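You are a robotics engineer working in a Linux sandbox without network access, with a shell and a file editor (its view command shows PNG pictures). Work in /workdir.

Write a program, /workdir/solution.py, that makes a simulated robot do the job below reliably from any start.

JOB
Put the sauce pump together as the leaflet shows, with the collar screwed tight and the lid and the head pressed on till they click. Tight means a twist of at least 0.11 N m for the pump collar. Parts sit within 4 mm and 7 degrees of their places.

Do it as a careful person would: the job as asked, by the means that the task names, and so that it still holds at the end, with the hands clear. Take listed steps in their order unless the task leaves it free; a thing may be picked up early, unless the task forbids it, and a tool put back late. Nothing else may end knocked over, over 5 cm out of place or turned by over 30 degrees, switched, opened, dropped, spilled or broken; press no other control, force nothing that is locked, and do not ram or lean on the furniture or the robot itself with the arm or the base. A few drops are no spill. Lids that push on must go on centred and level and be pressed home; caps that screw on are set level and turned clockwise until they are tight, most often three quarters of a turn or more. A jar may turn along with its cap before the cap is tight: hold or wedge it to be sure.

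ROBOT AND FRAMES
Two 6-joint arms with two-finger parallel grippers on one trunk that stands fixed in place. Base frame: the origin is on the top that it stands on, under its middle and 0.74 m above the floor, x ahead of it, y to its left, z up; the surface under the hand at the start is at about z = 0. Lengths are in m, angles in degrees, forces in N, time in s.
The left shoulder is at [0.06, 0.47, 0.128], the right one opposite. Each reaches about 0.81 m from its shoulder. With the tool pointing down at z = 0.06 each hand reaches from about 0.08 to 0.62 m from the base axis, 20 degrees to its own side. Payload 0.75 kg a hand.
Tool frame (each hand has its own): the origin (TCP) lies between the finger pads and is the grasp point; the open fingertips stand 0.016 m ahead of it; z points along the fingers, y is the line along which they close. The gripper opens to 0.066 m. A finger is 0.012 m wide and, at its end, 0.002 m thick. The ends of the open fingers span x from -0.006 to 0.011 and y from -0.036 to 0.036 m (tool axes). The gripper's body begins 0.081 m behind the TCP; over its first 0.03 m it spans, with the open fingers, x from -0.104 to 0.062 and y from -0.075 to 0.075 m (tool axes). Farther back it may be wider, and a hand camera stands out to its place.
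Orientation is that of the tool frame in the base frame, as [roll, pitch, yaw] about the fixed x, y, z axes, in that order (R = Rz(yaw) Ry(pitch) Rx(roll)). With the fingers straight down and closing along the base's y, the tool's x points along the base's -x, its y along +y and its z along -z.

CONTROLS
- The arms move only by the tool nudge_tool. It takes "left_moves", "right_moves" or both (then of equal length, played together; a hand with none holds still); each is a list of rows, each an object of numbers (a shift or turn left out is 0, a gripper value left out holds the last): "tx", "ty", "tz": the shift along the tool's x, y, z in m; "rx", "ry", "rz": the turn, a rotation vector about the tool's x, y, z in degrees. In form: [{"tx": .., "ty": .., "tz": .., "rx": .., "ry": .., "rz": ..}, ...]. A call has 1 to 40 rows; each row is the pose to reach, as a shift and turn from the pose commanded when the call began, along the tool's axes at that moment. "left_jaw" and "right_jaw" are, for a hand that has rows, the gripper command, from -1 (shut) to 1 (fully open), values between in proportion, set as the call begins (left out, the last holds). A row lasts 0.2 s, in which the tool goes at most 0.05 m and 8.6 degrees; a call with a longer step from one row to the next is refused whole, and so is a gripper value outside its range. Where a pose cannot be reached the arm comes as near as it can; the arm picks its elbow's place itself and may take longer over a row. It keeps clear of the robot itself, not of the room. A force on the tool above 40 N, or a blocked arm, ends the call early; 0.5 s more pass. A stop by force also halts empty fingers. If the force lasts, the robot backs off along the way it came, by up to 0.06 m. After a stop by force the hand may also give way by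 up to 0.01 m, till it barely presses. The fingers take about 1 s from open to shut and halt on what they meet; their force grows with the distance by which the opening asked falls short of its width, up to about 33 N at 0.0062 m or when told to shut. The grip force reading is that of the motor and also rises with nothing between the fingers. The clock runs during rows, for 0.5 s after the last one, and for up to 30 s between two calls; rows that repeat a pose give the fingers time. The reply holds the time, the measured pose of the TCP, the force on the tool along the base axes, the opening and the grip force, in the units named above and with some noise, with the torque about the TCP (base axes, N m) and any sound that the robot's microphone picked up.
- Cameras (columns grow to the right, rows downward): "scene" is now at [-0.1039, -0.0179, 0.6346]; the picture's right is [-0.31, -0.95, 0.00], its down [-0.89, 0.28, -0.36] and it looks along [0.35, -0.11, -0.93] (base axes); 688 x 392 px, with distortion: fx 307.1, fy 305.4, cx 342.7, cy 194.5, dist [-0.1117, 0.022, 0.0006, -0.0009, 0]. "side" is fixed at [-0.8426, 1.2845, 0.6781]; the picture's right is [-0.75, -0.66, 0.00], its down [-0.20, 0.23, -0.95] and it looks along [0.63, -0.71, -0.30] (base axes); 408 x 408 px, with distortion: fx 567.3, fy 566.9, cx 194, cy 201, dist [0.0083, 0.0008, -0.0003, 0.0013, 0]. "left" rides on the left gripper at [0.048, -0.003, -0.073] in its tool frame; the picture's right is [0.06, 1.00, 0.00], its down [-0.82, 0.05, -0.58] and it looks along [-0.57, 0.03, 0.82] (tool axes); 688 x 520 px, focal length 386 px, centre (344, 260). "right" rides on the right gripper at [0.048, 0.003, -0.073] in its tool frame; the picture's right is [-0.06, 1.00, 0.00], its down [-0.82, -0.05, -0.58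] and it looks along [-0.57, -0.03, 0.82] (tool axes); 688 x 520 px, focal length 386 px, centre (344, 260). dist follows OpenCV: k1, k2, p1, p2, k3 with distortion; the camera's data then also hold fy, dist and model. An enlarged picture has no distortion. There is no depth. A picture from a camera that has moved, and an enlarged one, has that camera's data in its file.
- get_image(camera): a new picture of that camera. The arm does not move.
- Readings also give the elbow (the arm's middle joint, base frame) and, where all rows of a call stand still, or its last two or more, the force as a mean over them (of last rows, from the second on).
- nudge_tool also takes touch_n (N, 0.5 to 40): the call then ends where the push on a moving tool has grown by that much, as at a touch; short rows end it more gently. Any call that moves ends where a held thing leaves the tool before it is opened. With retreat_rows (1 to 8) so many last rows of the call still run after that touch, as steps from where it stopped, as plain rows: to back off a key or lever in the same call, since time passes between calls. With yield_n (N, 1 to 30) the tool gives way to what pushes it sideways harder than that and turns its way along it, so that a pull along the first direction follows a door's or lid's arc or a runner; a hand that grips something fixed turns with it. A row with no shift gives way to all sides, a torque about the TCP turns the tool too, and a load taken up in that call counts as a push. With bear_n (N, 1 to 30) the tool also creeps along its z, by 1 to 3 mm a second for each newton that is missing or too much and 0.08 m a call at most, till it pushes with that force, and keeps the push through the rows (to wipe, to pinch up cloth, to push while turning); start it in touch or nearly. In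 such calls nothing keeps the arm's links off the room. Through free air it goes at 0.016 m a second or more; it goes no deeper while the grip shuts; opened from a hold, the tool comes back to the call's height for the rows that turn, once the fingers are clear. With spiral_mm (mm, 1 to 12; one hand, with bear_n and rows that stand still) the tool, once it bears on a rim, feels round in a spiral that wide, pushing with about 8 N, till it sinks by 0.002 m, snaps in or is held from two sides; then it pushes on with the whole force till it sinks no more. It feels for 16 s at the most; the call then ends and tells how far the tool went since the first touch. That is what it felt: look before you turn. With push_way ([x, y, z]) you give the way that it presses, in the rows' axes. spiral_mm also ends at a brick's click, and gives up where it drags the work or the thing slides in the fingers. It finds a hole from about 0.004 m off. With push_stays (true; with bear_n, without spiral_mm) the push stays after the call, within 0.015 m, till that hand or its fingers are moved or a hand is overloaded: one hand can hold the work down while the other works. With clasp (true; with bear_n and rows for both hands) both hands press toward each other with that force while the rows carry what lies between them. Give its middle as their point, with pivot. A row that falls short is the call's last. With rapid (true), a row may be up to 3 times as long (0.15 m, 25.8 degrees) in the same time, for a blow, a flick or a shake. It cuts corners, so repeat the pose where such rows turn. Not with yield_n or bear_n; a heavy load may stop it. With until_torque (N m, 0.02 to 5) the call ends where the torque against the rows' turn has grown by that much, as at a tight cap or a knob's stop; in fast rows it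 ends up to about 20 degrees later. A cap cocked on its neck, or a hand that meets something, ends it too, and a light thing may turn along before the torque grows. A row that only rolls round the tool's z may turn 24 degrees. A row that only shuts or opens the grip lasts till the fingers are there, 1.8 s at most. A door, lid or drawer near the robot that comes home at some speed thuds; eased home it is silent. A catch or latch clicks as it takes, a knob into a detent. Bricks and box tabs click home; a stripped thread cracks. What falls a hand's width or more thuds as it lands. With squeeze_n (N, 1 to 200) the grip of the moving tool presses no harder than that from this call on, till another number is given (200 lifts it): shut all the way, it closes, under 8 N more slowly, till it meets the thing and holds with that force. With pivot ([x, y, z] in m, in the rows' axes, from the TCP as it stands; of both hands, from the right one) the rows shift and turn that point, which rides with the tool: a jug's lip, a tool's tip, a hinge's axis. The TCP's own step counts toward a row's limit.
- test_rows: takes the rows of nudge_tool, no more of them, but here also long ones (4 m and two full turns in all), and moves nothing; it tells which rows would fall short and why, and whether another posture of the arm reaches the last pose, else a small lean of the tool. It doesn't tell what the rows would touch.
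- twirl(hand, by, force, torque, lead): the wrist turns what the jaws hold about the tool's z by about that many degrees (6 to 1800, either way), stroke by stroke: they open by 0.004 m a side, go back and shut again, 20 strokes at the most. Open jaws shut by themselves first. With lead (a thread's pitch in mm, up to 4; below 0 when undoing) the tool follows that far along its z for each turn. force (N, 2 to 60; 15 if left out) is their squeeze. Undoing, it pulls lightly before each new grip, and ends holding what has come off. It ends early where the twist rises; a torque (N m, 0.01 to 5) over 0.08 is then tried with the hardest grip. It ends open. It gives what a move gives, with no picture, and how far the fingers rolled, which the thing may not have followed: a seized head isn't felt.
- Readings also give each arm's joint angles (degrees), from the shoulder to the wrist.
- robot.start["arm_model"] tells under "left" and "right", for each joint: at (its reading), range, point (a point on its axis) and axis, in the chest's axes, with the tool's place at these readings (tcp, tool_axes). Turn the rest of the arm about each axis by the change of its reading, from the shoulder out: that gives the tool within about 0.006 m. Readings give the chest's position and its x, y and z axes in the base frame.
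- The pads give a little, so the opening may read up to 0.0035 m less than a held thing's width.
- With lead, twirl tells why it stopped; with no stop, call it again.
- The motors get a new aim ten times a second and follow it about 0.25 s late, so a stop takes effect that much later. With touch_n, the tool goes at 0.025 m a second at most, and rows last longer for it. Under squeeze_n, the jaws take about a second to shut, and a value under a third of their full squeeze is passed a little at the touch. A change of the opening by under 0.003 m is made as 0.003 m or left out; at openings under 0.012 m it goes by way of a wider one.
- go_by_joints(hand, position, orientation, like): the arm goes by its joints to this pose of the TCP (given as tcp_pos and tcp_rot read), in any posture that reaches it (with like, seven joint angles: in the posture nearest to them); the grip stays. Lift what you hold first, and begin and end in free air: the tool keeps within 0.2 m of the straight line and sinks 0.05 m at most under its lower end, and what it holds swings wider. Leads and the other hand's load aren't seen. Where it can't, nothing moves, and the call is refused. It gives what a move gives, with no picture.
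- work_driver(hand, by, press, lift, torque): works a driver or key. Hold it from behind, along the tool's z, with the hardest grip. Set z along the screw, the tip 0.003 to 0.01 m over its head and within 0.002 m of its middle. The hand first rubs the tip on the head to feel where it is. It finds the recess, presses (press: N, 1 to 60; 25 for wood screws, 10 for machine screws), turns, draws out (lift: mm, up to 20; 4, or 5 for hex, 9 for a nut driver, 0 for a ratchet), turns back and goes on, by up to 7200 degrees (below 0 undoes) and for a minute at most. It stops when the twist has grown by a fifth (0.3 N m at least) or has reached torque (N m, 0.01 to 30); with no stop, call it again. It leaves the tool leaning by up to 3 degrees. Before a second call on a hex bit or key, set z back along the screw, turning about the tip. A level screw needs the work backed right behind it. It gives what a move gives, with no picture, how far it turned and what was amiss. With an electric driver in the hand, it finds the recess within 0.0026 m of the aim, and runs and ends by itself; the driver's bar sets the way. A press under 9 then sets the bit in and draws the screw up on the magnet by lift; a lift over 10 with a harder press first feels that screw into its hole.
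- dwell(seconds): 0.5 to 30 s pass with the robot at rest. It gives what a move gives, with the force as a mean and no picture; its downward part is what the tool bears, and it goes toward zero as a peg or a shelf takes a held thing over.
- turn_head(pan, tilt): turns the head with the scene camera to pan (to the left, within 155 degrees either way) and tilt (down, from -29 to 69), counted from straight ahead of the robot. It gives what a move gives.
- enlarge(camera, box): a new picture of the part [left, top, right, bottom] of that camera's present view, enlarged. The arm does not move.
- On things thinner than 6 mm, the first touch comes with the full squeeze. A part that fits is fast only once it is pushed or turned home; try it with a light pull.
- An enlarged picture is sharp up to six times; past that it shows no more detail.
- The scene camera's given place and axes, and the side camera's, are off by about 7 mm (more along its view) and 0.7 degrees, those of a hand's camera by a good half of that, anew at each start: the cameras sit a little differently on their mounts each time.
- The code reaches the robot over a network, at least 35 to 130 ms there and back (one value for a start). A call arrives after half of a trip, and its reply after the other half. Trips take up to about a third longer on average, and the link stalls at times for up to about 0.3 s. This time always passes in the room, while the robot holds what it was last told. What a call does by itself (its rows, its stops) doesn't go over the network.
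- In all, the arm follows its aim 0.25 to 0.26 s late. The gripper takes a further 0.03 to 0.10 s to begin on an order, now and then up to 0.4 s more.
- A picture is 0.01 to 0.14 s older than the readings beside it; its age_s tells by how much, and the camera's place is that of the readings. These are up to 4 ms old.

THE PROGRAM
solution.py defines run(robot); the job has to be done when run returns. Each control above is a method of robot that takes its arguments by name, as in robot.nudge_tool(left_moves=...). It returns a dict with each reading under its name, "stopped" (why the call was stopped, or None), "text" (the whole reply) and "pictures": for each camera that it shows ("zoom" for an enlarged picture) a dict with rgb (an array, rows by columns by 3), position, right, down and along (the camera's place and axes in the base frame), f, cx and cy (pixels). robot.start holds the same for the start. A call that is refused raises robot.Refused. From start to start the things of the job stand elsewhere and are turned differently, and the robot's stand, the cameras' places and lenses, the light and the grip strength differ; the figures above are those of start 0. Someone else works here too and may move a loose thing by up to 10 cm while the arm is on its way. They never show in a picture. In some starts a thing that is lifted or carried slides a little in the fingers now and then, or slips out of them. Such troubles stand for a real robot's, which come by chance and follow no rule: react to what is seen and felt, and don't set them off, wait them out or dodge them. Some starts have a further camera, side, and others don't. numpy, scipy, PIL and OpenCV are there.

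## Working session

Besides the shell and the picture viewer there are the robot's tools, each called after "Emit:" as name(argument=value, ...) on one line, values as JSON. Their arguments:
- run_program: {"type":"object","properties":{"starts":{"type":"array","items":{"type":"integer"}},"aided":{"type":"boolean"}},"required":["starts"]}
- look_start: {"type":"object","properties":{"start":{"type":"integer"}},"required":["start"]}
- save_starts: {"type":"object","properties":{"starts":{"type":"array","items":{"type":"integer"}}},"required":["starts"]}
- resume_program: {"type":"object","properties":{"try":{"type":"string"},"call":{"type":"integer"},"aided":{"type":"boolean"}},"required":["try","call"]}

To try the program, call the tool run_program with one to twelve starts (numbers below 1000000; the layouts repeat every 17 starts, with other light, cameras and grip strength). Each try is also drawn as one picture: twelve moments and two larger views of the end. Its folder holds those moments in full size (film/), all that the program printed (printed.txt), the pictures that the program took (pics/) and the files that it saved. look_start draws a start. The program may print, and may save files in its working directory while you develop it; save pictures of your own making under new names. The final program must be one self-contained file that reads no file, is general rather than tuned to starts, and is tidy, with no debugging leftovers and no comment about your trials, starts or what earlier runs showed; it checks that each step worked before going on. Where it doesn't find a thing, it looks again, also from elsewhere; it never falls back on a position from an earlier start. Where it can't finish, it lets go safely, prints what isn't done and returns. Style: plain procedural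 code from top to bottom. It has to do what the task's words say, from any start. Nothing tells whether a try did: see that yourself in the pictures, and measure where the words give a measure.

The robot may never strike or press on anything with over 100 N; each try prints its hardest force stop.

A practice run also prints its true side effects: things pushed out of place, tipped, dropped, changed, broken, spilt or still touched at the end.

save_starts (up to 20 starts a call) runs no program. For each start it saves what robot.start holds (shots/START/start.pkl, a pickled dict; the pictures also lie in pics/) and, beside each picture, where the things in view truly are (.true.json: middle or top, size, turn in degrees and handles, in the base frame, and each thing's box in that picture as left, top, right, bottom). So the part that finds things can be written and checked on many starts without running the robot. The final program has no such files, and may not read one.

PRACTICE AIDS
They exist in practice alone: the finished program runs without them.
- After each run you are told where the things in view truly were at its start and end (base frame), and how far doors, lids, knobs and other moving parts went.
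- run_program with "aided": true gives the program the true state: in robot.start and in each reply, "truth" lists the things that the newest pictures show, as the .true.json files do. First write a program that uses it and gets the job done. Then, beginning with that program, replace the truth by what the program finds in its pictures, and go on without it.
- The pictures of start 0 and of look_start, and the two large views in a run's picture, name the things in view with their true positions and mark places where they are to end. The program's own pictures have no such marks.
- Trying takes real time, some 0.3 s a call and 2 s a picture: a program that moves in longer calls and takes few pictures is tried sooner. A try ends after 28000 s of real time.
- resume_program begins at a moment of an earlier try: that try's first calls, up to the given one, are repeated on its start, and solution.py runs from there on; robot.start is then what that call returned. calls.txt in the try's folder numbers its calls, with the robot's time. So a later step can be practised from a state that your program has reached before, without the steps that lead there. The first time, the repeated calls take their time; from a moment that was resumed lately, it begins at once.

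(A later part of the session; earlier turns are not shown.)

```bash
cd /workdir && cat src/30_vision.py src/40_find.py
```

```text
# ---------------------------------------------------------------- fitting shapes to pictures

FINGER_LINES = np.array([[(9.28, 33, 15.6), (-0.8, 33, 15.68)], [(-0.8, 33, 15.68), (-10.2, 33, -40)],
                         [(9.28, 33, 15.6), (19.16, 33, -25)], [(9.28, 34.3, 15.6), (19.5, 44.84, -25)]]) * MM


def solid_edges(at, profile, eye, spacing):
    eye, steps = eye - at, np.diff(profile, axis=0)
    normals = unit(steps[:, ::-1] * [1, -1])
    rows = []
    for i, (r, z) in enumerate(profile[:-1]):
        step = max(spacing * norm(eye - z * UP), MM)
        if r > 0:
            angle = np.linspace(0, 2 * np.pi, max(8, int(2 * np.pi * r / step)), endpoint=False)
            n = unit(normals[i] + normals[i - 1])
            rows.append(np.broadcast_arrays(angle, r, 0, z, 0, 1, 0, n[0], 0, n[1]))
        n, count = normals[i], int(norm(steps[i] * [1, norm(eye[:2]) / norm(eye)]) / step)
        cosine = (n @ profile[i] - n[1] * eye[2]) / (n[0] * norm(eye[:2]) + 1e-9)
        if n[0] > 0.2 and abs(cosine) < 1 and count:
            t = (np.arange(count) + 0.5) / count
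            for sign in (1, -1):
                angle = np.arctan2(eye[1], eye[0]) + sign * np.arccos(cosine)
                rows.append(np.broadcast_arrays(angle, r + t * steps[i, 0], 0, z + t * steps[i, 1],
                                                steps[i, 0], 0, steps[i, 1], n[0], 0, n[1]))
    rows = np.hstack(rows).T
    out = rows[:, 1:].reshape(-1, 3, 3) @ spin(2, -rows[:, 0])
    out[:, 0] += at
    return out


def wire_edges(line, radius, eye):
    middle, along = (line[1:] + line[:-1]) / 2, np.diff(line, axis=0)
    side = unit(np.cross(along, eye - middle))
    return np.vstack([np.stack([middle + s * radius * side, along, 3 * s * side], 1) for s in (1, -1)])


def line_edges(lines, middle, step):
    rows = []
    for a, b in lines:
        points = np.linspace(a, b, int(norm(b - a) / step) + 2)[1:-1]
        rows.append(np.stack(np.broadcast_arrays(points, b - a, np.sign((a + b) / 2 - middle)), 1))
    return np.vstack(rows)


def ball_edges(sight):
    """The silhouette of the shiny ball and, while it lies on the table, the horizon that it mirrors."""
    angle = np.linspace(0, 2 * np.pi, 40, endpoint=False)
    level = np.c_[np.cos(angle), np.sin(angle), 0 * angle]
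    across = unit(np.cross(sight, (0.3, 0.5, 0.1)))
    curves = [level[:, :2] @ [across, np.cross(sight, across)]]
    if FRAMES['ball'][0] is None:
        curves.append(unit(level + sight))
    return np.vstack([np.stack([6.5 * MM * n, np.roll(n, 1, 0) - np.roll(n, -1, 0), n], 1) for n in curves])


def edges(name, eye, spacing):
    """Place, direction and outward normal of points on the creases and the silhouette of a thing, an angle apart."""
    step = max(spacing * norm(eye), MM)
    if name in SIDE:
        return line_edges(np.vstack([FINGER_LINES, FINGER_LINES * [1, -1, 1]]), 0, step)
    if name == 'spring':
        return wire_edges(apply(world('coil'), HELIX), 0.7 * MM, eye)
    if name == 'ball':
        return ball_edges(unit(eye))
    rows = [solid_edges(at, profile, eye, spacing) for at, profile in SOLIDS.get(name, ())]
    if name == 'head':
        rows.append(wire_edges(np.linspace(SPOUT[:-1], SPOUT[1:], 3, False, axis=1).reshape(-1, 3), SPOUT_RADIUS, eye))
    if name in BOXES:
        corners = np.c_[tuple(grid(*BOXES[name].T))]
        lines = [(corners[i], corners[i | bit]) for i in range(8) for bit in (1, 2, 4) if not i & bit]
        rows.append(line_edges(lines, BOXES[name].mean(0), 2 * step))
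    return np.vstack(rows)


def make_view(rgb, f, centre, camera):
    smooth = cv2.GaussianBlur(16 * np.sqrt(rgb.astype(np.float32) + 6), (0, 0), 1.0)
    gx, gy = (cv2.Sobel(smooth, cv2.CV_32F, dx, 1 - dx, ksize=1, scale=0.5) for dx in (1, 0))
    xx, xy, yy = (cv2.transform(a * b, np.ones((1, 3))) for a, b in ((gx, gx), (gx, gy), (gy, gy)))
    power = xx + yy
    floor = 14 * max(1.0, float(np.median(power[::4, ::4])))
    way = (cv2.phase(xx - yy, 2 * xy) * (24 / np.pi)).astype(np.uint8) % 48
    return dict(rgb=rgb, f=f, centre=np.array(centre) - 0.5, camera=camera, smooth=smooth, way=way,
                strength=power / (power + floor), size=np.array(rgb.shape[1::-1]))


def view_of(picture, camera):
    return make_view(picture['rgb'], picture['f'], (picture['cx'], picture['cy']), camera)


def project(view, P):
    local = apply(inv(world(view['camera'])), P)
    return view['f'] * local[..., :2] / local[..., 2:].clip(0.01) + view['centre']


def unproject(view, pixels, height):
    """Where the rays through the pixels come down to a height."""
    T = world(view['camera'])
    rays = np.c_[(pixels - view['centre']) / view['f'], np.ones(len(pixels))] @ T[:3, :3].T
    return T[:3, 3] + rays * (height - T[2, 3]) / rays[:, 2:].clip(None, -0.02)


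def outline(view, name, spacing=6, skip=()):
    """The edge points of a thing that should show in the view: places, pixels and pixel normals."""
    T, eye = world(name), world(view['camera'])[:3, 3]
    rows = edges(name, apply(inv(T), eye), spacing / view['f']) @ T[:3, :3].T
    P = rows[:, 0] + T[:3, 3]
    pixels = project(view, P)
    shown = np.all((pixels > 3) & (pixels < view['size'] - 4), 1)
    if name not in SIDE:
        shown[shown] = ~hidden((P + 0.0003 * rows[:, 2])[shown], eye, ('spring', 'ball', *skip), view.get('arms'))
    along = unit(project(view, P + 1e-4 * unit(rows[:, 1])) - pixels)
    return P[shown], pixels[shown], along[shown, ::-1] * [1, -1]


def free_outline(view, name, spacing=6):
    """The outline of a thing with what it carries, as if nothing else stood in the way."""
    outlines = [outline(view, other, spacing, set(FRAMES) - set(family(name))) for other in family(name)]
    return [np.vstack(column) for column in zip(*outlines)]


def share_in_sight(view, name):
    return sum(len(outline(view, other)[0]) for other in family(name)) / (len(free_outline(view, name)[0]) + 1)


def sensitivity(view, name, P, free):
    """How the pixels of points on a thing move when the free frames move by their doubt."""
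    T = world(view['camera'])
    local = apply(inv(T), P)
    A = view['f'] / local[:, 2:, None] * (T[:3, :2].T - local[:, :2, None] / local[:, 2:, None] * T[:3, 2])
    blocks = []
    for frame, doubt in free.items():
        sign = (frame in ancestry(name)) - (frame in ancestry(view['camera']))
        blocks.append(sign * np.dstack([A, np.cross((P - world(frame)[:3, 3])[:, None], A)]) @ doubt)
    return np.dstack(blocks)


def window(image, corner, size, shrink):
    """A part of an image, shrunk, with zeros where it passes the border."""
    part = cv2.warpAffine(image, np.c_[np.eye(2), -corner], [int(s * shrink) for s in size], flags=cv2.INTER_NEAREST)
    return cv2.resize(part, [int(s) for s in size], interpolation=cv2.INTER_AREA) if shrink > 1 else part


def edge_maps(view, corner, size, shrink):
    """For each of twelve directions, how much edge runs across it in a window of the view."""
    way, strength = (window(view[key], corner, size * shrink, 1) for key in ('way', 'strength'))
    gain = np.cos((np.arange(256) + 0.5) * np.pi / 48 - np.arange(12)[:, None] * np.pi / 12) ** 24 - 0.12
    return [cv2.resize(cv2.LUT(way, g) * strength, [int(s) for s in size], interpolation=cv2.INTER_AREA)
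            for g in gain.astype(np.float32)]


def soften(maps, blur):
    return np.sqrt(np.stack([cv2.GaussianBlur(m, (0, 0), blur) for m in maps]).clip(0) + 0.005)


def direction_of(normals):
    return np.round(np.arctan2(normals[:, 1], normals[:, 0]) * 12 / np.pi).astype(int) % 12


def search(view, pixels, normals, J):
    """The step, in units of doubt, that lays the points best on edges; found from coarse to fine."""
    pick = RNG.permutation(len(pixels))[:200]
    pixels, ways, J = pixels[pick], direction_of(normals[pick]), J[pick].reshape(-1, J.shape[2])
    _, spread, basis = np.linalg.svd(J / np.sqrt(len(pick)), full_matrices=False)
    if spread[0] < 2:
        return np.zeros(J.shape[1])
    spread, basis = spread[spread > 0.5], basis[spread > 0.5]
    corner = (pixels.min(0) - 4 * spread[0] - 8).clip(-8).astype(int)
    size = (np.minimum(pixels.max(0) + 4 * spread[0], view['size']) + 8 - corner).astype(int) // 2
    maps, moves = edge_maps(view, corner, size, 2), (basis @ J.T).astype(np.float32)
    blur = max(1.6, spread[0] / 10)
    steps = RNG.normal(size=(3000, len(spread))) * 1.3 * (spread > blur)
    steps[0] = 0
    while True:
        soft = soften(maps, blur / 2)
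        at = (pixels - corner + 0.5).astype(np.float32) + (steps.astype(np.float32) @ moves).reshape(len(steps), -1, 2)
        column, row = (at / 2).astype(np.int32).clip(0, size - 1).transpose(2, 0, 1)
        score = soft[ways, row, column].mean(1)
        best = steps[np.argsort(0.004 * (steps ** 2).sum(1) - score / score.max())[:30]]
        if blur < 1.5:
            return best[0] @ basis
        jitter = RNG.normal(size=(900, len(spread))) * np.minimum(0.8 * blur / spread, 0.5)
        jitter[::30] = 0
        steps, blur = np.repeat(best, 30, 0) + jitter, 0.65 * blur


def edge_offsets(view, pixels, normals, reach):
    """Offsets of the edges met along each point's normal, and how much each is to be believed."""
    s = np.arange(-reach - 1, reach + 1.25, 0.5)
    strips = []
    for side in (-2, 0, 2):
        at = pixels[:, None] + side * normals[:, None, ::-1] * [1, -1] + s[:, None] * normals[:, None]
        strips.append(cv2.remap(view['smooth'], at.astype(np.float32), None, cv2.INTER_LINEAR, None, cv2.BORDER_REPLICATE))
    mean = sum(strips) / 3
    slope = norm(mean[:, 2:] - mean[:, :-2], axis=2)
    askew = norm(strips[0] - strips[2], axis=2)[:, 2:-2] / 4
    left, middle, right = slope[:, :-2], slope[:, 1:-1], slope[:, 2:]
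    offset = s[2:-2] + 0.25 * np.clip((left - right) / np.minimum(left - 2 * middle + right, -1e-6), -1, 1)
    peak = (middle >= left) & (middle > right) & (middle > 1.2)
    return offset, peak * middle ** 2 / (middle ** 2 + 12 + 6 * askew ** 2)


def model(view, names, free):
    rows = [(name, *outline(view, name)) for name in names]
    return (np.vstack([row[2] for row in rows]), np.vstack([row[3] for row in rows]),
            np.vstack([sensitivity(view, name, P, free) for name, P, _, _ in rows]))


def refine(models, tolerance, pull, information):
    """One round of robust least squares on (view, pixels, normals, sensitivity); gives step, information, matches."""
    found = [edge_offsets(view, pixels, normals, int(3 * tolerance + 1)) for view, pixels, normals, _ in models]
    offset, belief = (np.vstack(column) for column in zip(*found))
    J = np.vstack([np.einsum('ij,ijk->ik', normals, J) for _, _, normals, J in models])
    step = np.zeros(J.shape[1])
    for _ in range(6):
        weight = belief * np.exp(-0.5 * ((offset - (J @ step)[:, None]) / tolerance) ** 2)
        weight /= (weight.sum(1, keepdims=True) + 0.15) * (2 * tolerance) ** 2
        total = information + J.T @ (J * weight.sum(1, keepdims=True))
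        step = np.linalg.solve(total, J.T @ (weight * offset).sum(1) + pull)
    match = (belief * np.exp(-0.5 * ((offset - (J @ step)[:, None]) / 1.2) ** 2)).max(1)
    return step, total, [part.mean() for part in np.split(match, np.cumsum([len(m[1]) for m in models])[:-1])]


def fit(views, groups, doubts, information=None):
    """Moves frames till the groups of things lie on their edges in all views.

    doubts gives for each frame that may move how far off it may be, as (mm, degrees) along and about its
    parent's axes; information is what an earlier fit of the same frames has left. The result tells for each view
    and group what share of its edges was found (NaN if it is out of sight), and the information that is left now.
    """
    free = {name: np.kron(np.eye(2), world(FRAMES[name][0])[:3, :3]) * np.r_[np.ones(3) * mm * MM, np.ones(3) * deg * DEG]
            for name, (mm, deg) in sorted(doubts.items(), key=lambda item: len(ancestry(item[0])))}
    start = {name: FRAMES[name] for name in free}

    def move_to(x):
        for name, step in zip(free, x.reshape(-1, 6)):
            FRAMES[name] = start[name]
            put(name, shifted(world(name), free[name] @ step), start[name][0])
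        return x

    x = np.zeros(6 * len(free))
    prior = information = np.eye(len(x)) if information is None else information
    quality, pairs = np.full((len(views), len(groups)), np.nan), []
    for i, j in np.ndindex(quality.shape):
        pixels, normals, J = model(views[i], groups[j], free)
        if len(pixels) < 15:
            continue
        before, root, total = x, np.linalg.cholesky(inv(information)), information
        x, quality[i, j] = move_to(x + root @ search(views[i], pixels, normals, J @ root)), 0
        for tolerance in (2.5, 1.4):
            found = views[i], *model(views[i], groups[j], free)
            if len(found[1]):
                step, total, (quality[i, j],) = refine([found], tolerance, information @ (before - x), information)
                x = move_to(x + step)
        if quality[i, j] > 0.2:
            information, pairs = total, pairs + [(i, j)]
        else:
            x = move_to(before)
    for tolerance in (1.1, 0.7):
        models = {(i, j): (views[i], *model(views[i], groups[j], free)) for i, j in pairs}
        models = {pair: found for pair, found in models.items() if len(found[1])}
        if models:
            step, information, quality[tuple(zip(*models))] = refine(list(models.values()), tolerance, -prior @ x, prior)
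            x = move_to(x + step)
    return quality, information


# ---------------------------------------------------------------- finding things

COLOUR = {'leaflet': 'white', 'works board': 'grey', 'cap board': 'grey', 'pot': 'white', 'lid': 'black',
          'collar': 'brown', 'head': 'brown', 'barrel': 'white', 'plunger': 'red or white', 'spring': 'glint', 'ball': 'sparkle'}
FLAT = ('leaflet', *BOARDS, 'pot')
WALL = 0.61
LIKE_ENOUGH = 0.25
LIKE_FROM_NEAR = 0.33
MISSED = {}  # part -> the place where it was believed to be and was not


def back_wall():
    return world('leaflet')[0, 3] + 0.19 if 'leaflet' in FRAMES else 0.6


def ramp(value, zero, one):
    return np.clip((value - zero) / (one - zero), 0, 1)


def colour_maps(view):
    """How well each pixel suits each colour, judged against the wood of the table around it."""
    if 'colours' not in view:
        red, green, blue = cv2.split(np.log(cv2.GaussianBlur(view['rgb'], (0, 0), 1.0).astype(np.float32) + 8))
        warm, yellow = red - green, green - blue
        wood = (warm > 0.1) & (yellow > 0.2) & (green > np.log(50))
        wood[0, 0] = True
        warm, yellow = warm - np.median(warm[wood]), yellow - np.median(yellow[wood])
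        wood = (wood & (np.abs(warm) < 0.09) & (np.abs(yellow) < 0.12)).astype(np.float32)
        total, weight = (cv2.GaussianBlur(cv2.resize(m, (64, 48), interpolation=cv2.INTER_AREA), (0, 0), 3)
                         for m in (green * wood, wood))
        light = green - cv2.resize((total + 1e-3 * total.mean()) / (weight + 1e-3 * weight.mean() + 1e-12), view['size'])
        plain = ramp(warm + yellow, -0.2, -0.4) * view['rgb'].any(2)
        corners = np.sqrt(cv2.cornerMinEigenVal(cv2.cvtColor(view['smooth'], cv2.COLOR_RGB2GRAY), 5).clip(0))
        table, patches = np.zeros_like(wood), cv2.findNonZero(cv2.erode(wood, np.ones((7, 7))))
        if patches is not None:
            cv2.fillConvexPoly(table, cv2.convexHull(patches), 1)
        white = plain * ramp(light, -0.15, 0.15)
        view['colours'] = {
            'white': white, 'red or white': np.maximum(white, ramp(warm, 0.35, 0.6)),
            'black': plain * ramp(light, -0.6, -0.9), 'grey': plain * ramp(light, 0.15, -0.05) * ramp(light, -1.0, -0.7),
            'brown': ramp(warm, 0.02, 0.12) * ramp(warm, 0.6, 0.4) * ramp(light, -0.2, -0.45),
            'glint': ramp(corners, 2, 6), 'sparkle': ramp(corners, 3, 8), 'table': table}
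    return view['colours']


def colour_of(view, name):
    """How well each pixel suits a thing, or the lid that it carries."""
    return np.max([colour_maps(view)[COLOUR[other]] for other in [name, *family(name)[:2]]], 0)


def resting_axes(name):
    """The ways in which a thing can lie or stand."""
    yaw, flip = spin(2, np.arange(0, 360, 12) * DEG), spin(1, np.array([0, np.pi]))
    side = yaw @ spin(1, np.pi / 2)
    return {'leaflet': spin(2, np.arange(-16, 17, 4) * DEG) @ spin(1, 30 * DEG),
            'works board': spin(2, np.arange(0, 360, 5) * DEG), 'cap board': spin(2, np.arange(0, 360, 5) * DEG),
            'pot': flip[:1], 'ball': flip[:1], 'lid': flip, 'spring': [flip[0], *side[:15]],
            'collar': [*flip, *side[::2], *yaw[::5] @ spin(1, 14 * DEG)],
            'barrel': [flip[0], *side, *yaw[::2] @ spin(1, 70 * DEG)], 'plunger': [flip[0], *side],
            'head': [*yaw, *yaw @ flip[1], *side @ spin(2, 78 * DEG), *side @ spin(2, -78 * DEG)]}[name]


def rest_on_ray(view, name, axes, pixel):
    """The pose of a thing that rests on the table or a board with its middle seen at the pixel."""
    points = (SKIN[name] - MIDDLE[name]) @ axes.T
    height = 0.008 * (name == 'leaflet') - points[:, 2].min()
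    place = unproject(view, pixel[None], height + 0.008)[0]
    if name in FLAT or floor_distance(place * [1, 1, 0] + 0.009 * UP) > 0.002:
        place = unproject(view, pixel[None], height)[0]
    return pose(place - axes @ MIDDLE[name], axes)


def open_ground(view, name):
    """Where the view shows table that no known thing covers, on a coarse grid of pixels."""
    pixels = np.c_[tuple(grid(*[np.arange(2, n, 5) for n in view['size']]))]
    P = unproject(view, pixels, 0.0095)
    far = 1.5 if name == 'leaflet' else back_wall() - 0.02
    free = (np.abs(P[:, 1]) < np.where(P[:, 0] < 0.1, 0.36, WALL - 0.03)) & (P[:, 0] > -0.2) & (P[:, 0] < far)
    free[free] = ~hidden(P[free], world(view['camera'])[:3, 3], () if name == 'ball' else BOARDS)
    if name in FLAT:
        free &= floor_distance(P) > 0.005
    if name in MISSED and view['camera'] == 'scene camera':
        free &= norm((P - MISSED[name])[:, :2], axis=1) > SIZE[name]
    free = cv2.erode(free.reshape(len(np.unique(pixels[:, 0])), -1).T.astype(np.float32), np.ones((3, 3)))
    free = cv2.resize(free, view['size'], interpolation=cv2.INTER_NEAREST)
    return free * colour_maps(view)['table'] if view['camera'] == 'scene camera' and name != 'leaflet' else free


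def colour_peaks(view, name, colour, count):
    """The pixels around which there is most of the colour, and the size of the thing there in pixels."""
    T = world(view['camera'])
    blur = SIZE[name] * view['f'] / T[2, 3] / 2.5
    shrink = max(1, int(blur / 2))
    amount = cv2.GaussianBlur(window(colour, np.zeros(2), view['size'] // shrink, shrink), (0, 0), blur / shrink)
    rows, columns = np.nonzero((amount == cv2.dilate(amount, np.ones((9, 9)))) & (amount > max(0.03, 0.2 * amount.max())))
    pixels = (np.c_[columns, rows][np.argsort(-amount[rows, columns])[:count]] + 0.5) * shrink
    return zip(pixels, SIZE[name] * view['f'] / (apply(inv(T), unproject(view, pixels, 0.02))[:, 2]))


def guesses(view, name, colour):
    """Scored poses from sliding the outline, in every resting way, about each peak of the colour."""
    found = []
    for peak, radius in colour_peaks(view, name, colour, 6):
        shrink, reach = max(2, int(radius / 16)), 16
        half = int(1.6 * radius / shrink) + reach + 2
        corner, size = (peak - half * shrink).astype(int), np.array([2 * half] * 2)
        maps = np.concatenate([soften(edge_maps(view, corner, size, shrink), 0.8), [window(colour, corner, size, shrink)]])
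        slides = np.lib.stride_tricks.sliding_window_view(maps, (2 * reach + 1,) * 2, (1, 2))

        def mean_over(planes, pixels):
            column, row = (((pixels - corner) / shrink).astype(int) - reach).clip(0, slides.shape[1] - 1).T
            return slides[planes, row, column].mean(0)

        for axes in resting_axes(name):
            put(name, rest_on_ray(view, name, axes, peak))
            _, pixels, normals = free_outline(view, name, radius / 10)
            if len(pixels) > 10:
                inside = project(view, apply(world(name), MIDDLE[name] + 0.8 * (SKIN[name] - MIDDLE[name])))
                score = 2 * mean_over(direction_of(normals), pixels) + mean_over(12, inside)
                offset = (np.array(np.unravel_index(score.argmax(), score.shape))[::-1] - reach) * shrink
                found.append((score.max(), rest_on_ray(view, name, axes, peak + offset)))
    return [T for _, T in sorted(found, key=lambda guess: -guess[0])]


def gleam(view):
    """How much brighter than all around it the ball is, which mirrors the ceiling."""
    place = world('ball')[:3, 3]
    spot = np.c_[tuple(grid(*[np.linspace(-2, 2, 41)] * 2))]
    pixels = project(view, place) + spot * SIZE['ball'] * view['f'] / apply(inv(world(view['camera'])), place)[2]
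    column, row = pixels.round().astype(int).clip(0, view['size'] - 1).T
    blue, distance = view['rgb'][row, column, 2] + 10.0, norm(spot, axis=1)
    return np.percentile(blue[distance < 0.9], 95) / np.percentile(blue[(distance > 1.3) & (distance < 2)], 99.5)


def likeness(view, name, quality, colour):
    """The share of edges found, marked down where the colour is wrong or much of the thing is hidden."""
    if name == 'ball':
        quality *= np.clip(gleam(view), 0.5, 1.7) / 1.2 - 0.3
    column, row = project(view, apply(world(name), MIDDLE[name] + 0.7 * (SKIN[name] - MIDDLE[name]))).astype(int).clip(
        0, view['size'] - 1).T
    return np.nan_to_num(quality) * ramp(share_in_sight(view, name), 0, 0.7) * ramp(colour[row, column].mean(), -0.1, 0.3)


def lower_to_floor(view, name):
    """Slides a thing along its line of sight till it rests on the table or, if it is small, on a board."""
    T = world(name)
    ray = unit(apply(T, MIDDLE[name]) - world(view['camera'])[:3, 3])
    for _ in range(3):
        P = apply(T, SKIN[name])
        T = pose(ray * (P[:, 2] - 0.008 * (name == 'leaflet') if name in FLAT else floor_distance(P)).min()) @ T
    put(name, T)


def best_fit(view, name, poses, doubt, colour):
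    """Fits a thing from each of the poses and keeps the best; gives its likeness."""
    results = [(0, pose())]
    for T in poses:
        put(name, T)
        quality = fit([view], [family(name)], {name: doubt})[0][0, 0]
        results.append((likeness(view, name, quality, colour), world(name)))
    score, T = max(results, key=lambda result: result[0])
    put(name, T)
    return score


def find(view, name):
    """Searches the whole view for a thing, with what it carries, and tells whether it was found."""
    before, colour = dict(FRAMES), colour_of(view, name)
    put(name, pose(-UP))
    colour = colour * open_ground(view, name)
    doubt = ((6, 6, 6), (0, 0, 2.5)) if name in FLAT else (3, 0 if name == 'ball' else 6)
    score = best_fit(view, name, guesses(view, name, colour)[:6], doubt, colour)
    if name == 'spring' and score:
        score = best_fit(view, name, world(name) @ pose(axes=spin(2, np.arange(8) * np.pi / 4)), (2, 4), colour)
    lower_to_floor(view, name)
    if name not in FLAT and score:
        score = best_fit(view, name, [world(name)], ((1, 1, 0.3), 0 if name == 'ball' else 3), colour)
    found = score >= (LIKE_ENOUGH if view['camera'] == 'scene camera' else LIKE_FROM_NEAR)
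    if not found:
        del FRAMES[name]
        FRAMES.update(before)
    return found


def forget(name):
    MISSED[name] = middle_of(name)
    del FRAMES[name]
```

```bash
cd /workdir && cat src/50_motion.py src/55_paths.py
```

```text
# ---------------------------------------------------------------- moving the arms

SAG = np.array([0, -0.65, -0.55, 0, -0.1, 0]) * DEG  # the lead of the command that bears the arm's weight
PLAY = np.array([0.25, 0.48, 0.22, 0.04, 0.02, 0.04]) * DEG  # the further lead that overcomes a joint's friction
STIFFNESS = np.array([60.0, 265, 227, 15, 37, 10])  # N m per radian
SCATTER = 0.13 * DEG  # of a joint that is moved
BEARING = 12  # N: an upward force that the joints' friction does not account for
SLACK = 6 * DEG  # by which a joint may pass the range that is planned with

# The errors of an arm's readings: lasting ones of the joints, the shoulder's place, and ones that change with posture.
LASTING = np.r_[np.array([0.8, 1, 1, 2, 3, 3.5]) * DEG, np.full(3, 8 * MM)]
PASSING = np.array([0.25, 0.25, 0.3, 0.6, 0.6, 0.6]) * DEG
CLICKED = set()  # the parts that were held while a click was heard


def update_arm(hand):
    arm = ARMS[hand]
    arm['q'] = arm['read'] + arm['errors'][:6] + arm['errors'][9:]
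    put(hand, forward(hand, arm['q']))


def note(reply):
    """Takes over the readings of a reply. What is known of an arm's passing errors fades as it moves."""
    for hand, arm in ARMS.items():
        axes = Rotation.from_euler('xyz', reply[hand + '_tcp_rot'], degrees=True).as_matrix()
        read = inverse(hand, pose(reply[hand + '_tcp_pos'] + arm['errors'][6:9], axes))
        moved = read - arm.get('read', read)
        kept = np.r_[np.ones(9), np.full(6, np.exp(-norm(moved * [1, 1, 1, 0.5, 0.5, 0.03]) / 0.8))]
        arm['doubt'] = arm['doubt'] * np.outer(kept, kept) + np.diag(np.r_[LASTING, PASSING] ** 2 * (1 - kept ** 2))
        arm.update(read=read, errors=arm['errors'] * kept, lead=arm['lead'] - moved, width=reply[hand + '_width'])
        update_arm(hand)
    if any(word in reply['text'] for word in ('snap', 'click')):
        CLICKED.update(name for hand in SIDE for name in family(hand))
    return reply


def error_effect(hand):
    J = jacobian(hand, ARMS[hand]['q'])
    return np.c_[J, np.eye(6, 3), J]


def hand_doubt(hand):
    """How far the hand may be from where it is believed to be, as (mm, degrees)."""
    H = error_effect(hand)
    spread = np.sqrt(np.diag(H @ ARMS[hand]['doubt'] @ H.T))
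    return np.hypot(spread[:3] / MM, 0.8), np.hypot(spread[3:] / DEG, 0.25)


def learn(hand):
    """Accounts for the pose in which a hand was seen by the errors of its readings."""
    arm, H = ARMS[hand], error_effect(hand)
    doubt = arm['doubt'] + np.diag(np.r_[0 * LASTING, 0.5 * PASSING] ** 2)
    gain = doubt @ H.T @ inv(H @ doubt @ H.T + 1e-10 * np.eye(6))
    arm['errors'] = arm['errors'] + gain @ twist_between(forward(hand, arm['q']), world(hand))
    arm['doubt'] = doubt - gain @ H @ doubt
    update_arm(hand)


def along_path(hand, path, pace):
    """Joints along a path, one set for each row, easing in and out."""
    path = np.array(path)
    q = np.vstack([np.linspace(a, b, 20, endpoint=False) for a, b in zip(path, path[1:])] + [path[-1]])
    T = forward(hand, q)
    turn = Rotation.from_matrix(np.swapaxes(T[:-1, :3, :3], 1, 2) @ T[1:, :3, :3]).magnitude()
    rows = np.max([norm(np.diff(T[:, :3, 3], axis=0), axis=1) / pace, turn / (170 * DEG * pace),
                   np.abs(np.diff(q, axis=0)).max(1) / (230 * DEG * pace)], 0)
    done = np.r_[0, np.cumsum(rows + 1e-9)]
    count = int(done[-1]) + 4
    speed = np.minimum(np.minimum(np.arange(1, count + 1), np.arange(count, 0, -1)), 3)
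    return np.array([np.interp(np.r_[0, np.cumsum(speed)] / speed.sum() * done[-1], done, column) for column in q.T]).T


def send(robot, hand, commands, **options):
    """Plays commanded joints as rows. A stop is a setback, unless it was asked for."""
    arm = ARMS[hand]
    commands = np.vstack([arm['q'] + arm['lead'], commands]) - arm['q'] + arm['read']
    poses = forward(hand, commands)
    for first in range(0, len(poses) - 1, 40):
        steps = inv(poses[first]) @ poses[first + 1:first + 41]
        rows = np.c_[steps[:, :3, 3], Rotation.from_matrix(steps[:, :3, :3]).as_rotvec(degrees=True)]
        rows = [dict(zip(('tx', 'ty', 'tz', 'rx', 'ry', 'rz'), row)) for row in rows.tolist()]
        reply = note(robot.nudge_tool(**{hand + '_moves': rows}, **options))
        arm['lead'] = commands[first + len(rows)] - arm['read']
        if 'out of reach' in reply['text']:
            arm.update(lead=SAG, push=0 * SAG)
            raise Setback(f'the {hand} arm fell short of its aim')
        if reply['stopped']:
            arm.update(lead=0 * SAG, push=0 * SAG)
            if 'until_torque' not in options:
                raise Setback(f"the {hand} arm was stopped: {reply['stopped']}")
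            break
    return reply


def drive(robot, hand, path, pace=0.033, push=0.0, free=True):
    """Moves along a path of joints, leading each by its friction and by a downward push in newtons.

    A joint that is not to move is commanded to the middle of its play, where friction holds it. A move through
    free air ends with a known lead, which keeps the reckoning of the command from drifting.
    """
    arm = ARMS[hand]
    if joint_margin(path[-1]) < min(-SLACK, joint_margin(arm['q']) - DEG):
        raise Setback(f'the {hand} arm cannot reach its aim')
    q = along_path(hand, [arm['q'], *path], pace)
    way = np.sign(np.diff(q, axis=0).round(7))
    lead = SAG + np.where(way == 0, np.clip(arm['lead'] - arm['push'] - SAG, -0.3 * PLAY, 0.3 * PLAY), PLAY * way)
    bend = np.linspace(arm['push'], -push * jacobian(hand, q[-1])[2] / STIFFNESS, len(q))[1:]
    arm['push'] = bend[-1]
    reply = send(robot, hand, q[1:] + lead + bend)
    if free:
        moved = np.abs(arm['q'] - q[0]) / DEG
        trust = np.r_[moved[:3] > 0.12, np.where(moved[3:] > 3, 1, 0.35)]
        arm['lead'] = arm['lead'] + trust * (SAG + PLAY * np.where(way[-1] == 0, np.sign(arm['q'] - q[0]), way[-1]) - arm['lead'])
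        arm['lead'][:3] = np.clip(arm['lead'], SAG - PLAY, SAG + PLAY)[:3]
    return reply


def straight(hand, tool):
    """Joints along the straight line from where the hand is to a pose, as far as the arm can follow it."""
    twist = twist_between(world(hand), tool)
    shares = np.linspace(0, 1, 2 + int(norm(twist[:3]) / 0.01))[1:]
    q = inverse(hand, np.array([shifted(world(hand), share * twist) for share in shares]))
    sound = (joint_margin(q) > -SLACK) & (np.abs(np.diff(np.vstack([ARMS[hand]['q'], q]), axis=0)).max(1) < 0.6)
    return [ARMS[hand]['q'], *q[np.logical_and.accumulate(sound)]]


def miss(hand, tool, point):
    """The twist from the hand to a pose, taken at a point that rides with the tool."""
    return twist_between(world(hand) @ pose(point), tool @ pose(point))


def trim(hand, tool, point, weights):
    """The joints after a short move, and the miss to expect; big joints rest if their scatter would outweigh their help."""
    q, error = ARMS[hand]['q'], weights @ miss(hand, tool, point)
    J = jacobian(hand, q)
    J[:3] += np.cross(J[3:].T, world(hand)[:3, :3] @ point).T
    options = []
    for big in np.ndindex(2, 2, 2):
        A = weights @ J * np.r_[big, 1, 1, 1]
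        step = np.linalg.lstsq(A, error, rcond=None)[0]
        options.append((q + step, np.hypot(norm(A @ step - error), 1.5 * SCATTER * norm(A[:, :3]))))
    return min(options, key=lambda option: option[1])


def tolerances(along, across, lengthwise, turn):
    """Weights for a miss from how much of it is tolerable across and along a direction (mm), and in degrees."""
    weights = np.eye(6) / (turn * DEG)
    weights[:3, :3] = (np.eye(3) - np.outer(along, along)) / (across * MM) + np.outer(along, along) / (lengthwise * MM)
    return weights


def settle(robot, hand, tool, point, weights):
    """Moves straight to a pose and trims till a point that rides with the tool is in place, or the hand bears on something."""
    error = miss(hand, tool, point)
    if norm(error[:3]) > 0.008 or norm(error[3:]) > 2 * DEG:
        drive(robot, hand, straight(hand, tool), 0.012)
    for _ in range(8):
        q, expected = trim(hand, tool, point, weights)
        if norm(weights @ miss(hand, tool, point)) < np.hypot(expected, 0.9):
            break
        if drive(robot, hand, [q], 0.006)[hand + '_ft_force'][2] > BEARING and miss(hand, tool, point)[2] < 0:
            break


def roll(robot, hand, degrees, step, **options):
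    """Turns the last joint alone, clockwise as the hand sees it, by so many degrees a row."""
    angles = np.linspace(0, degrees * DEG, 2 + int(abs(degrees) / step))[1:, None]
    return send(robot, hand, ARMS[hand]['q'] + ARMS[hand]['lead'] + angles * np.eye(6)[5], **options)


def set_jaws(robot, hand, width, **options):
    command = ARMS[hand]['q'] + ARMS[hand]['lead']
    return send(robot, hand, [command] * 2, **{hand + '_jaw': float(min(2 * width / FULL_WIDTH - 1, 1))}, **options)


# ---------------------------------------------------------------- keeping clear

SPARE = np.r_[np.zeros(FINGER_COUNT), np.full(len(PALM), 4 * MM), np.full(10, 12 * MM)]


def parked(hand):
    return np.array([-25 * SIDE[hand], -22, 100, 0, 100, 0]) * DEG


def clearance(hand, q, width, skip=()):
    """For each set of joints, the least gap between the arm, with what it holds, and all else."""
    centres, radii = arm_spheres(hand, q, width)
    radii = radii + SPARE
    for name in set(family(hand)) - set(skip):
        load = apply(forward(hand, q) @ inv(world(hand)) @ world(name), SKIN[name])
        centres, radii = np.concatenate([centres, load], 1), np.r_[radii, np.zeros(len(SKIN[name]))]
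    P, radii = centres.reshape(-1, 3), np.tile(radii, len(q))
    distance = np.min([WALL - np.abs(P[:, 1]), back_wall() - P[:, 0], floor_distance(P) + 1.5 * MM], 0)
    for name in present([*skip, *family(hand)]):
        near = np.nonzero(norm(P - middle_of(name), axis=1) < SIZE[name] + radii + 0.03)[0]
        distance[near] = np.minimum(distance[near], thing_distance(name, apply(inv(world(name)), P[near])))
    if OTHER[hand] not in skip:
        others, sizes = arm_now(OTHER[hand])
        near = np.nonzero(box_distance(np.array([others.min(0), others.max(0)]), P) < radii + 0.08)[0]
        distance[near] = np.minimum(distance[near], (cdist(P[near], others) - sizes - SPARE).min(1))
    return (distance - radii).reshape(len(q), -1).min(1).clip(None, 0.03)


def find_path(hand, goal):
    """A path of joints that keeps a margin, which may narrow toward its ends. Edges are checked only when needed."""
    width, ends = ARMS[hand]['width'], np.array([ARMS[hand]['q'], goal])
    tools, gaps = forward(hand, ends), clearance(hand, ends, width)

    def clear(q):
        away = cdist(forward(hand, q)[:, :3, 3], tools[:, :3, 3])
        return clearance(hand, q, width) >= (gaps - 0.002 + 0.2 * (away - 0.01).clip(0)).min(1).clip(None, 0.02)

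    near = np.repeat(tools, 60, 0)
    near[:, :3, 3] += RNG.uniform(0, 0.15, (120, 1)) * UP - RNG.uniform(0, 0.08, (120, 1)) * near[:, :3, 2]
    mixed = RNG.dirichlet(np.full(3, 0.5), 300) @ [*ends, parked(hand)] + RNG.normal(size=(300, 6)) * 15 * DEG
    nodes = np.vstack([inverse(hand, near), mixed, parked(hand)])
    nodes = nodes[joint_margin(nodes) > 0]
    nodes = np.vstack([ends, nodes[clear(nodes)]])
    lengths = cdist(*[nodes * [1, 1, 0.8, 0.3, 0.4, 0.2]] * 2) + 0.05
    checked, tolls = set(), np.zeros(len(nodes))
    for _ in range(400):
        total, before = dijkstra(lengths + tolls + tolls[:, None], indices=1, return_predecessors=True)
        if np.isinf(total[0]):
            break
        route = [0]
        while route[-1] != 1:
            route.append(before[route[-1]])
        for a, b in set(zip(route, route[1:])) - checked:
            if not clear(np.linspace(nodes[a], nodes[b], 3 + int(lengths[a, b] / 0.025))).all():
                lengths[a, b] = lengths[b, a] = np.inf
                tolls[[a, b]] += 0.06 * (np.array([a, b]) > 1)
                break
            checked.add((a, b))
        else:
            return nodes[route[1:]]
    return None


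def travel(robot, hand, goal):
    if np.abs(goal - ARMS[hand]['q']).max() < 1.5 * DEG:
        return
    for _ in range(4):
        path = find_path(hand, goal)
        if path is not None:
            drive(robot, hand, path)
            return
    raise Setback(f'there is no clear way for the {hand} arm')


def strain(hand, tools):
    """How awkward each run of poses (second last axis) is for the arm: infinite if it cannot make it. With the joints."""
    q = inverse(hand, tools)
    margin = joint_margin(q).min(-1)
    able = (margin > 2 * DEG) & (np.ptp(q, axis=-2).max(-1) < 50 * DEG)
    cost = 0.06 / (np.abs(margin) + 0.03) + 0.12 * np.abs(q[..., 0, 3]) + 0.04 * np.abs(q[..., 0, 5])
    return np.where(able, cost, np.inf), q


def crowding(hand, q, widths, skip=()):
    """How tight each run of joints is for the arm: infinite if it touches something."""
    gap = np.zeros(len(q))
    for width in np.unique(widths):
        same = np.broadcast_to(widths == width, len(q))
        gap[same] = clearance(hand, q[same].reshape(-1, 6), width, skip).reshape(same.sum(), -1).min(1)
    return np.where(gap > 1.5 * MM, 2.5 * MM / (np.abs(gap) + 1e-6), np.inf)
```

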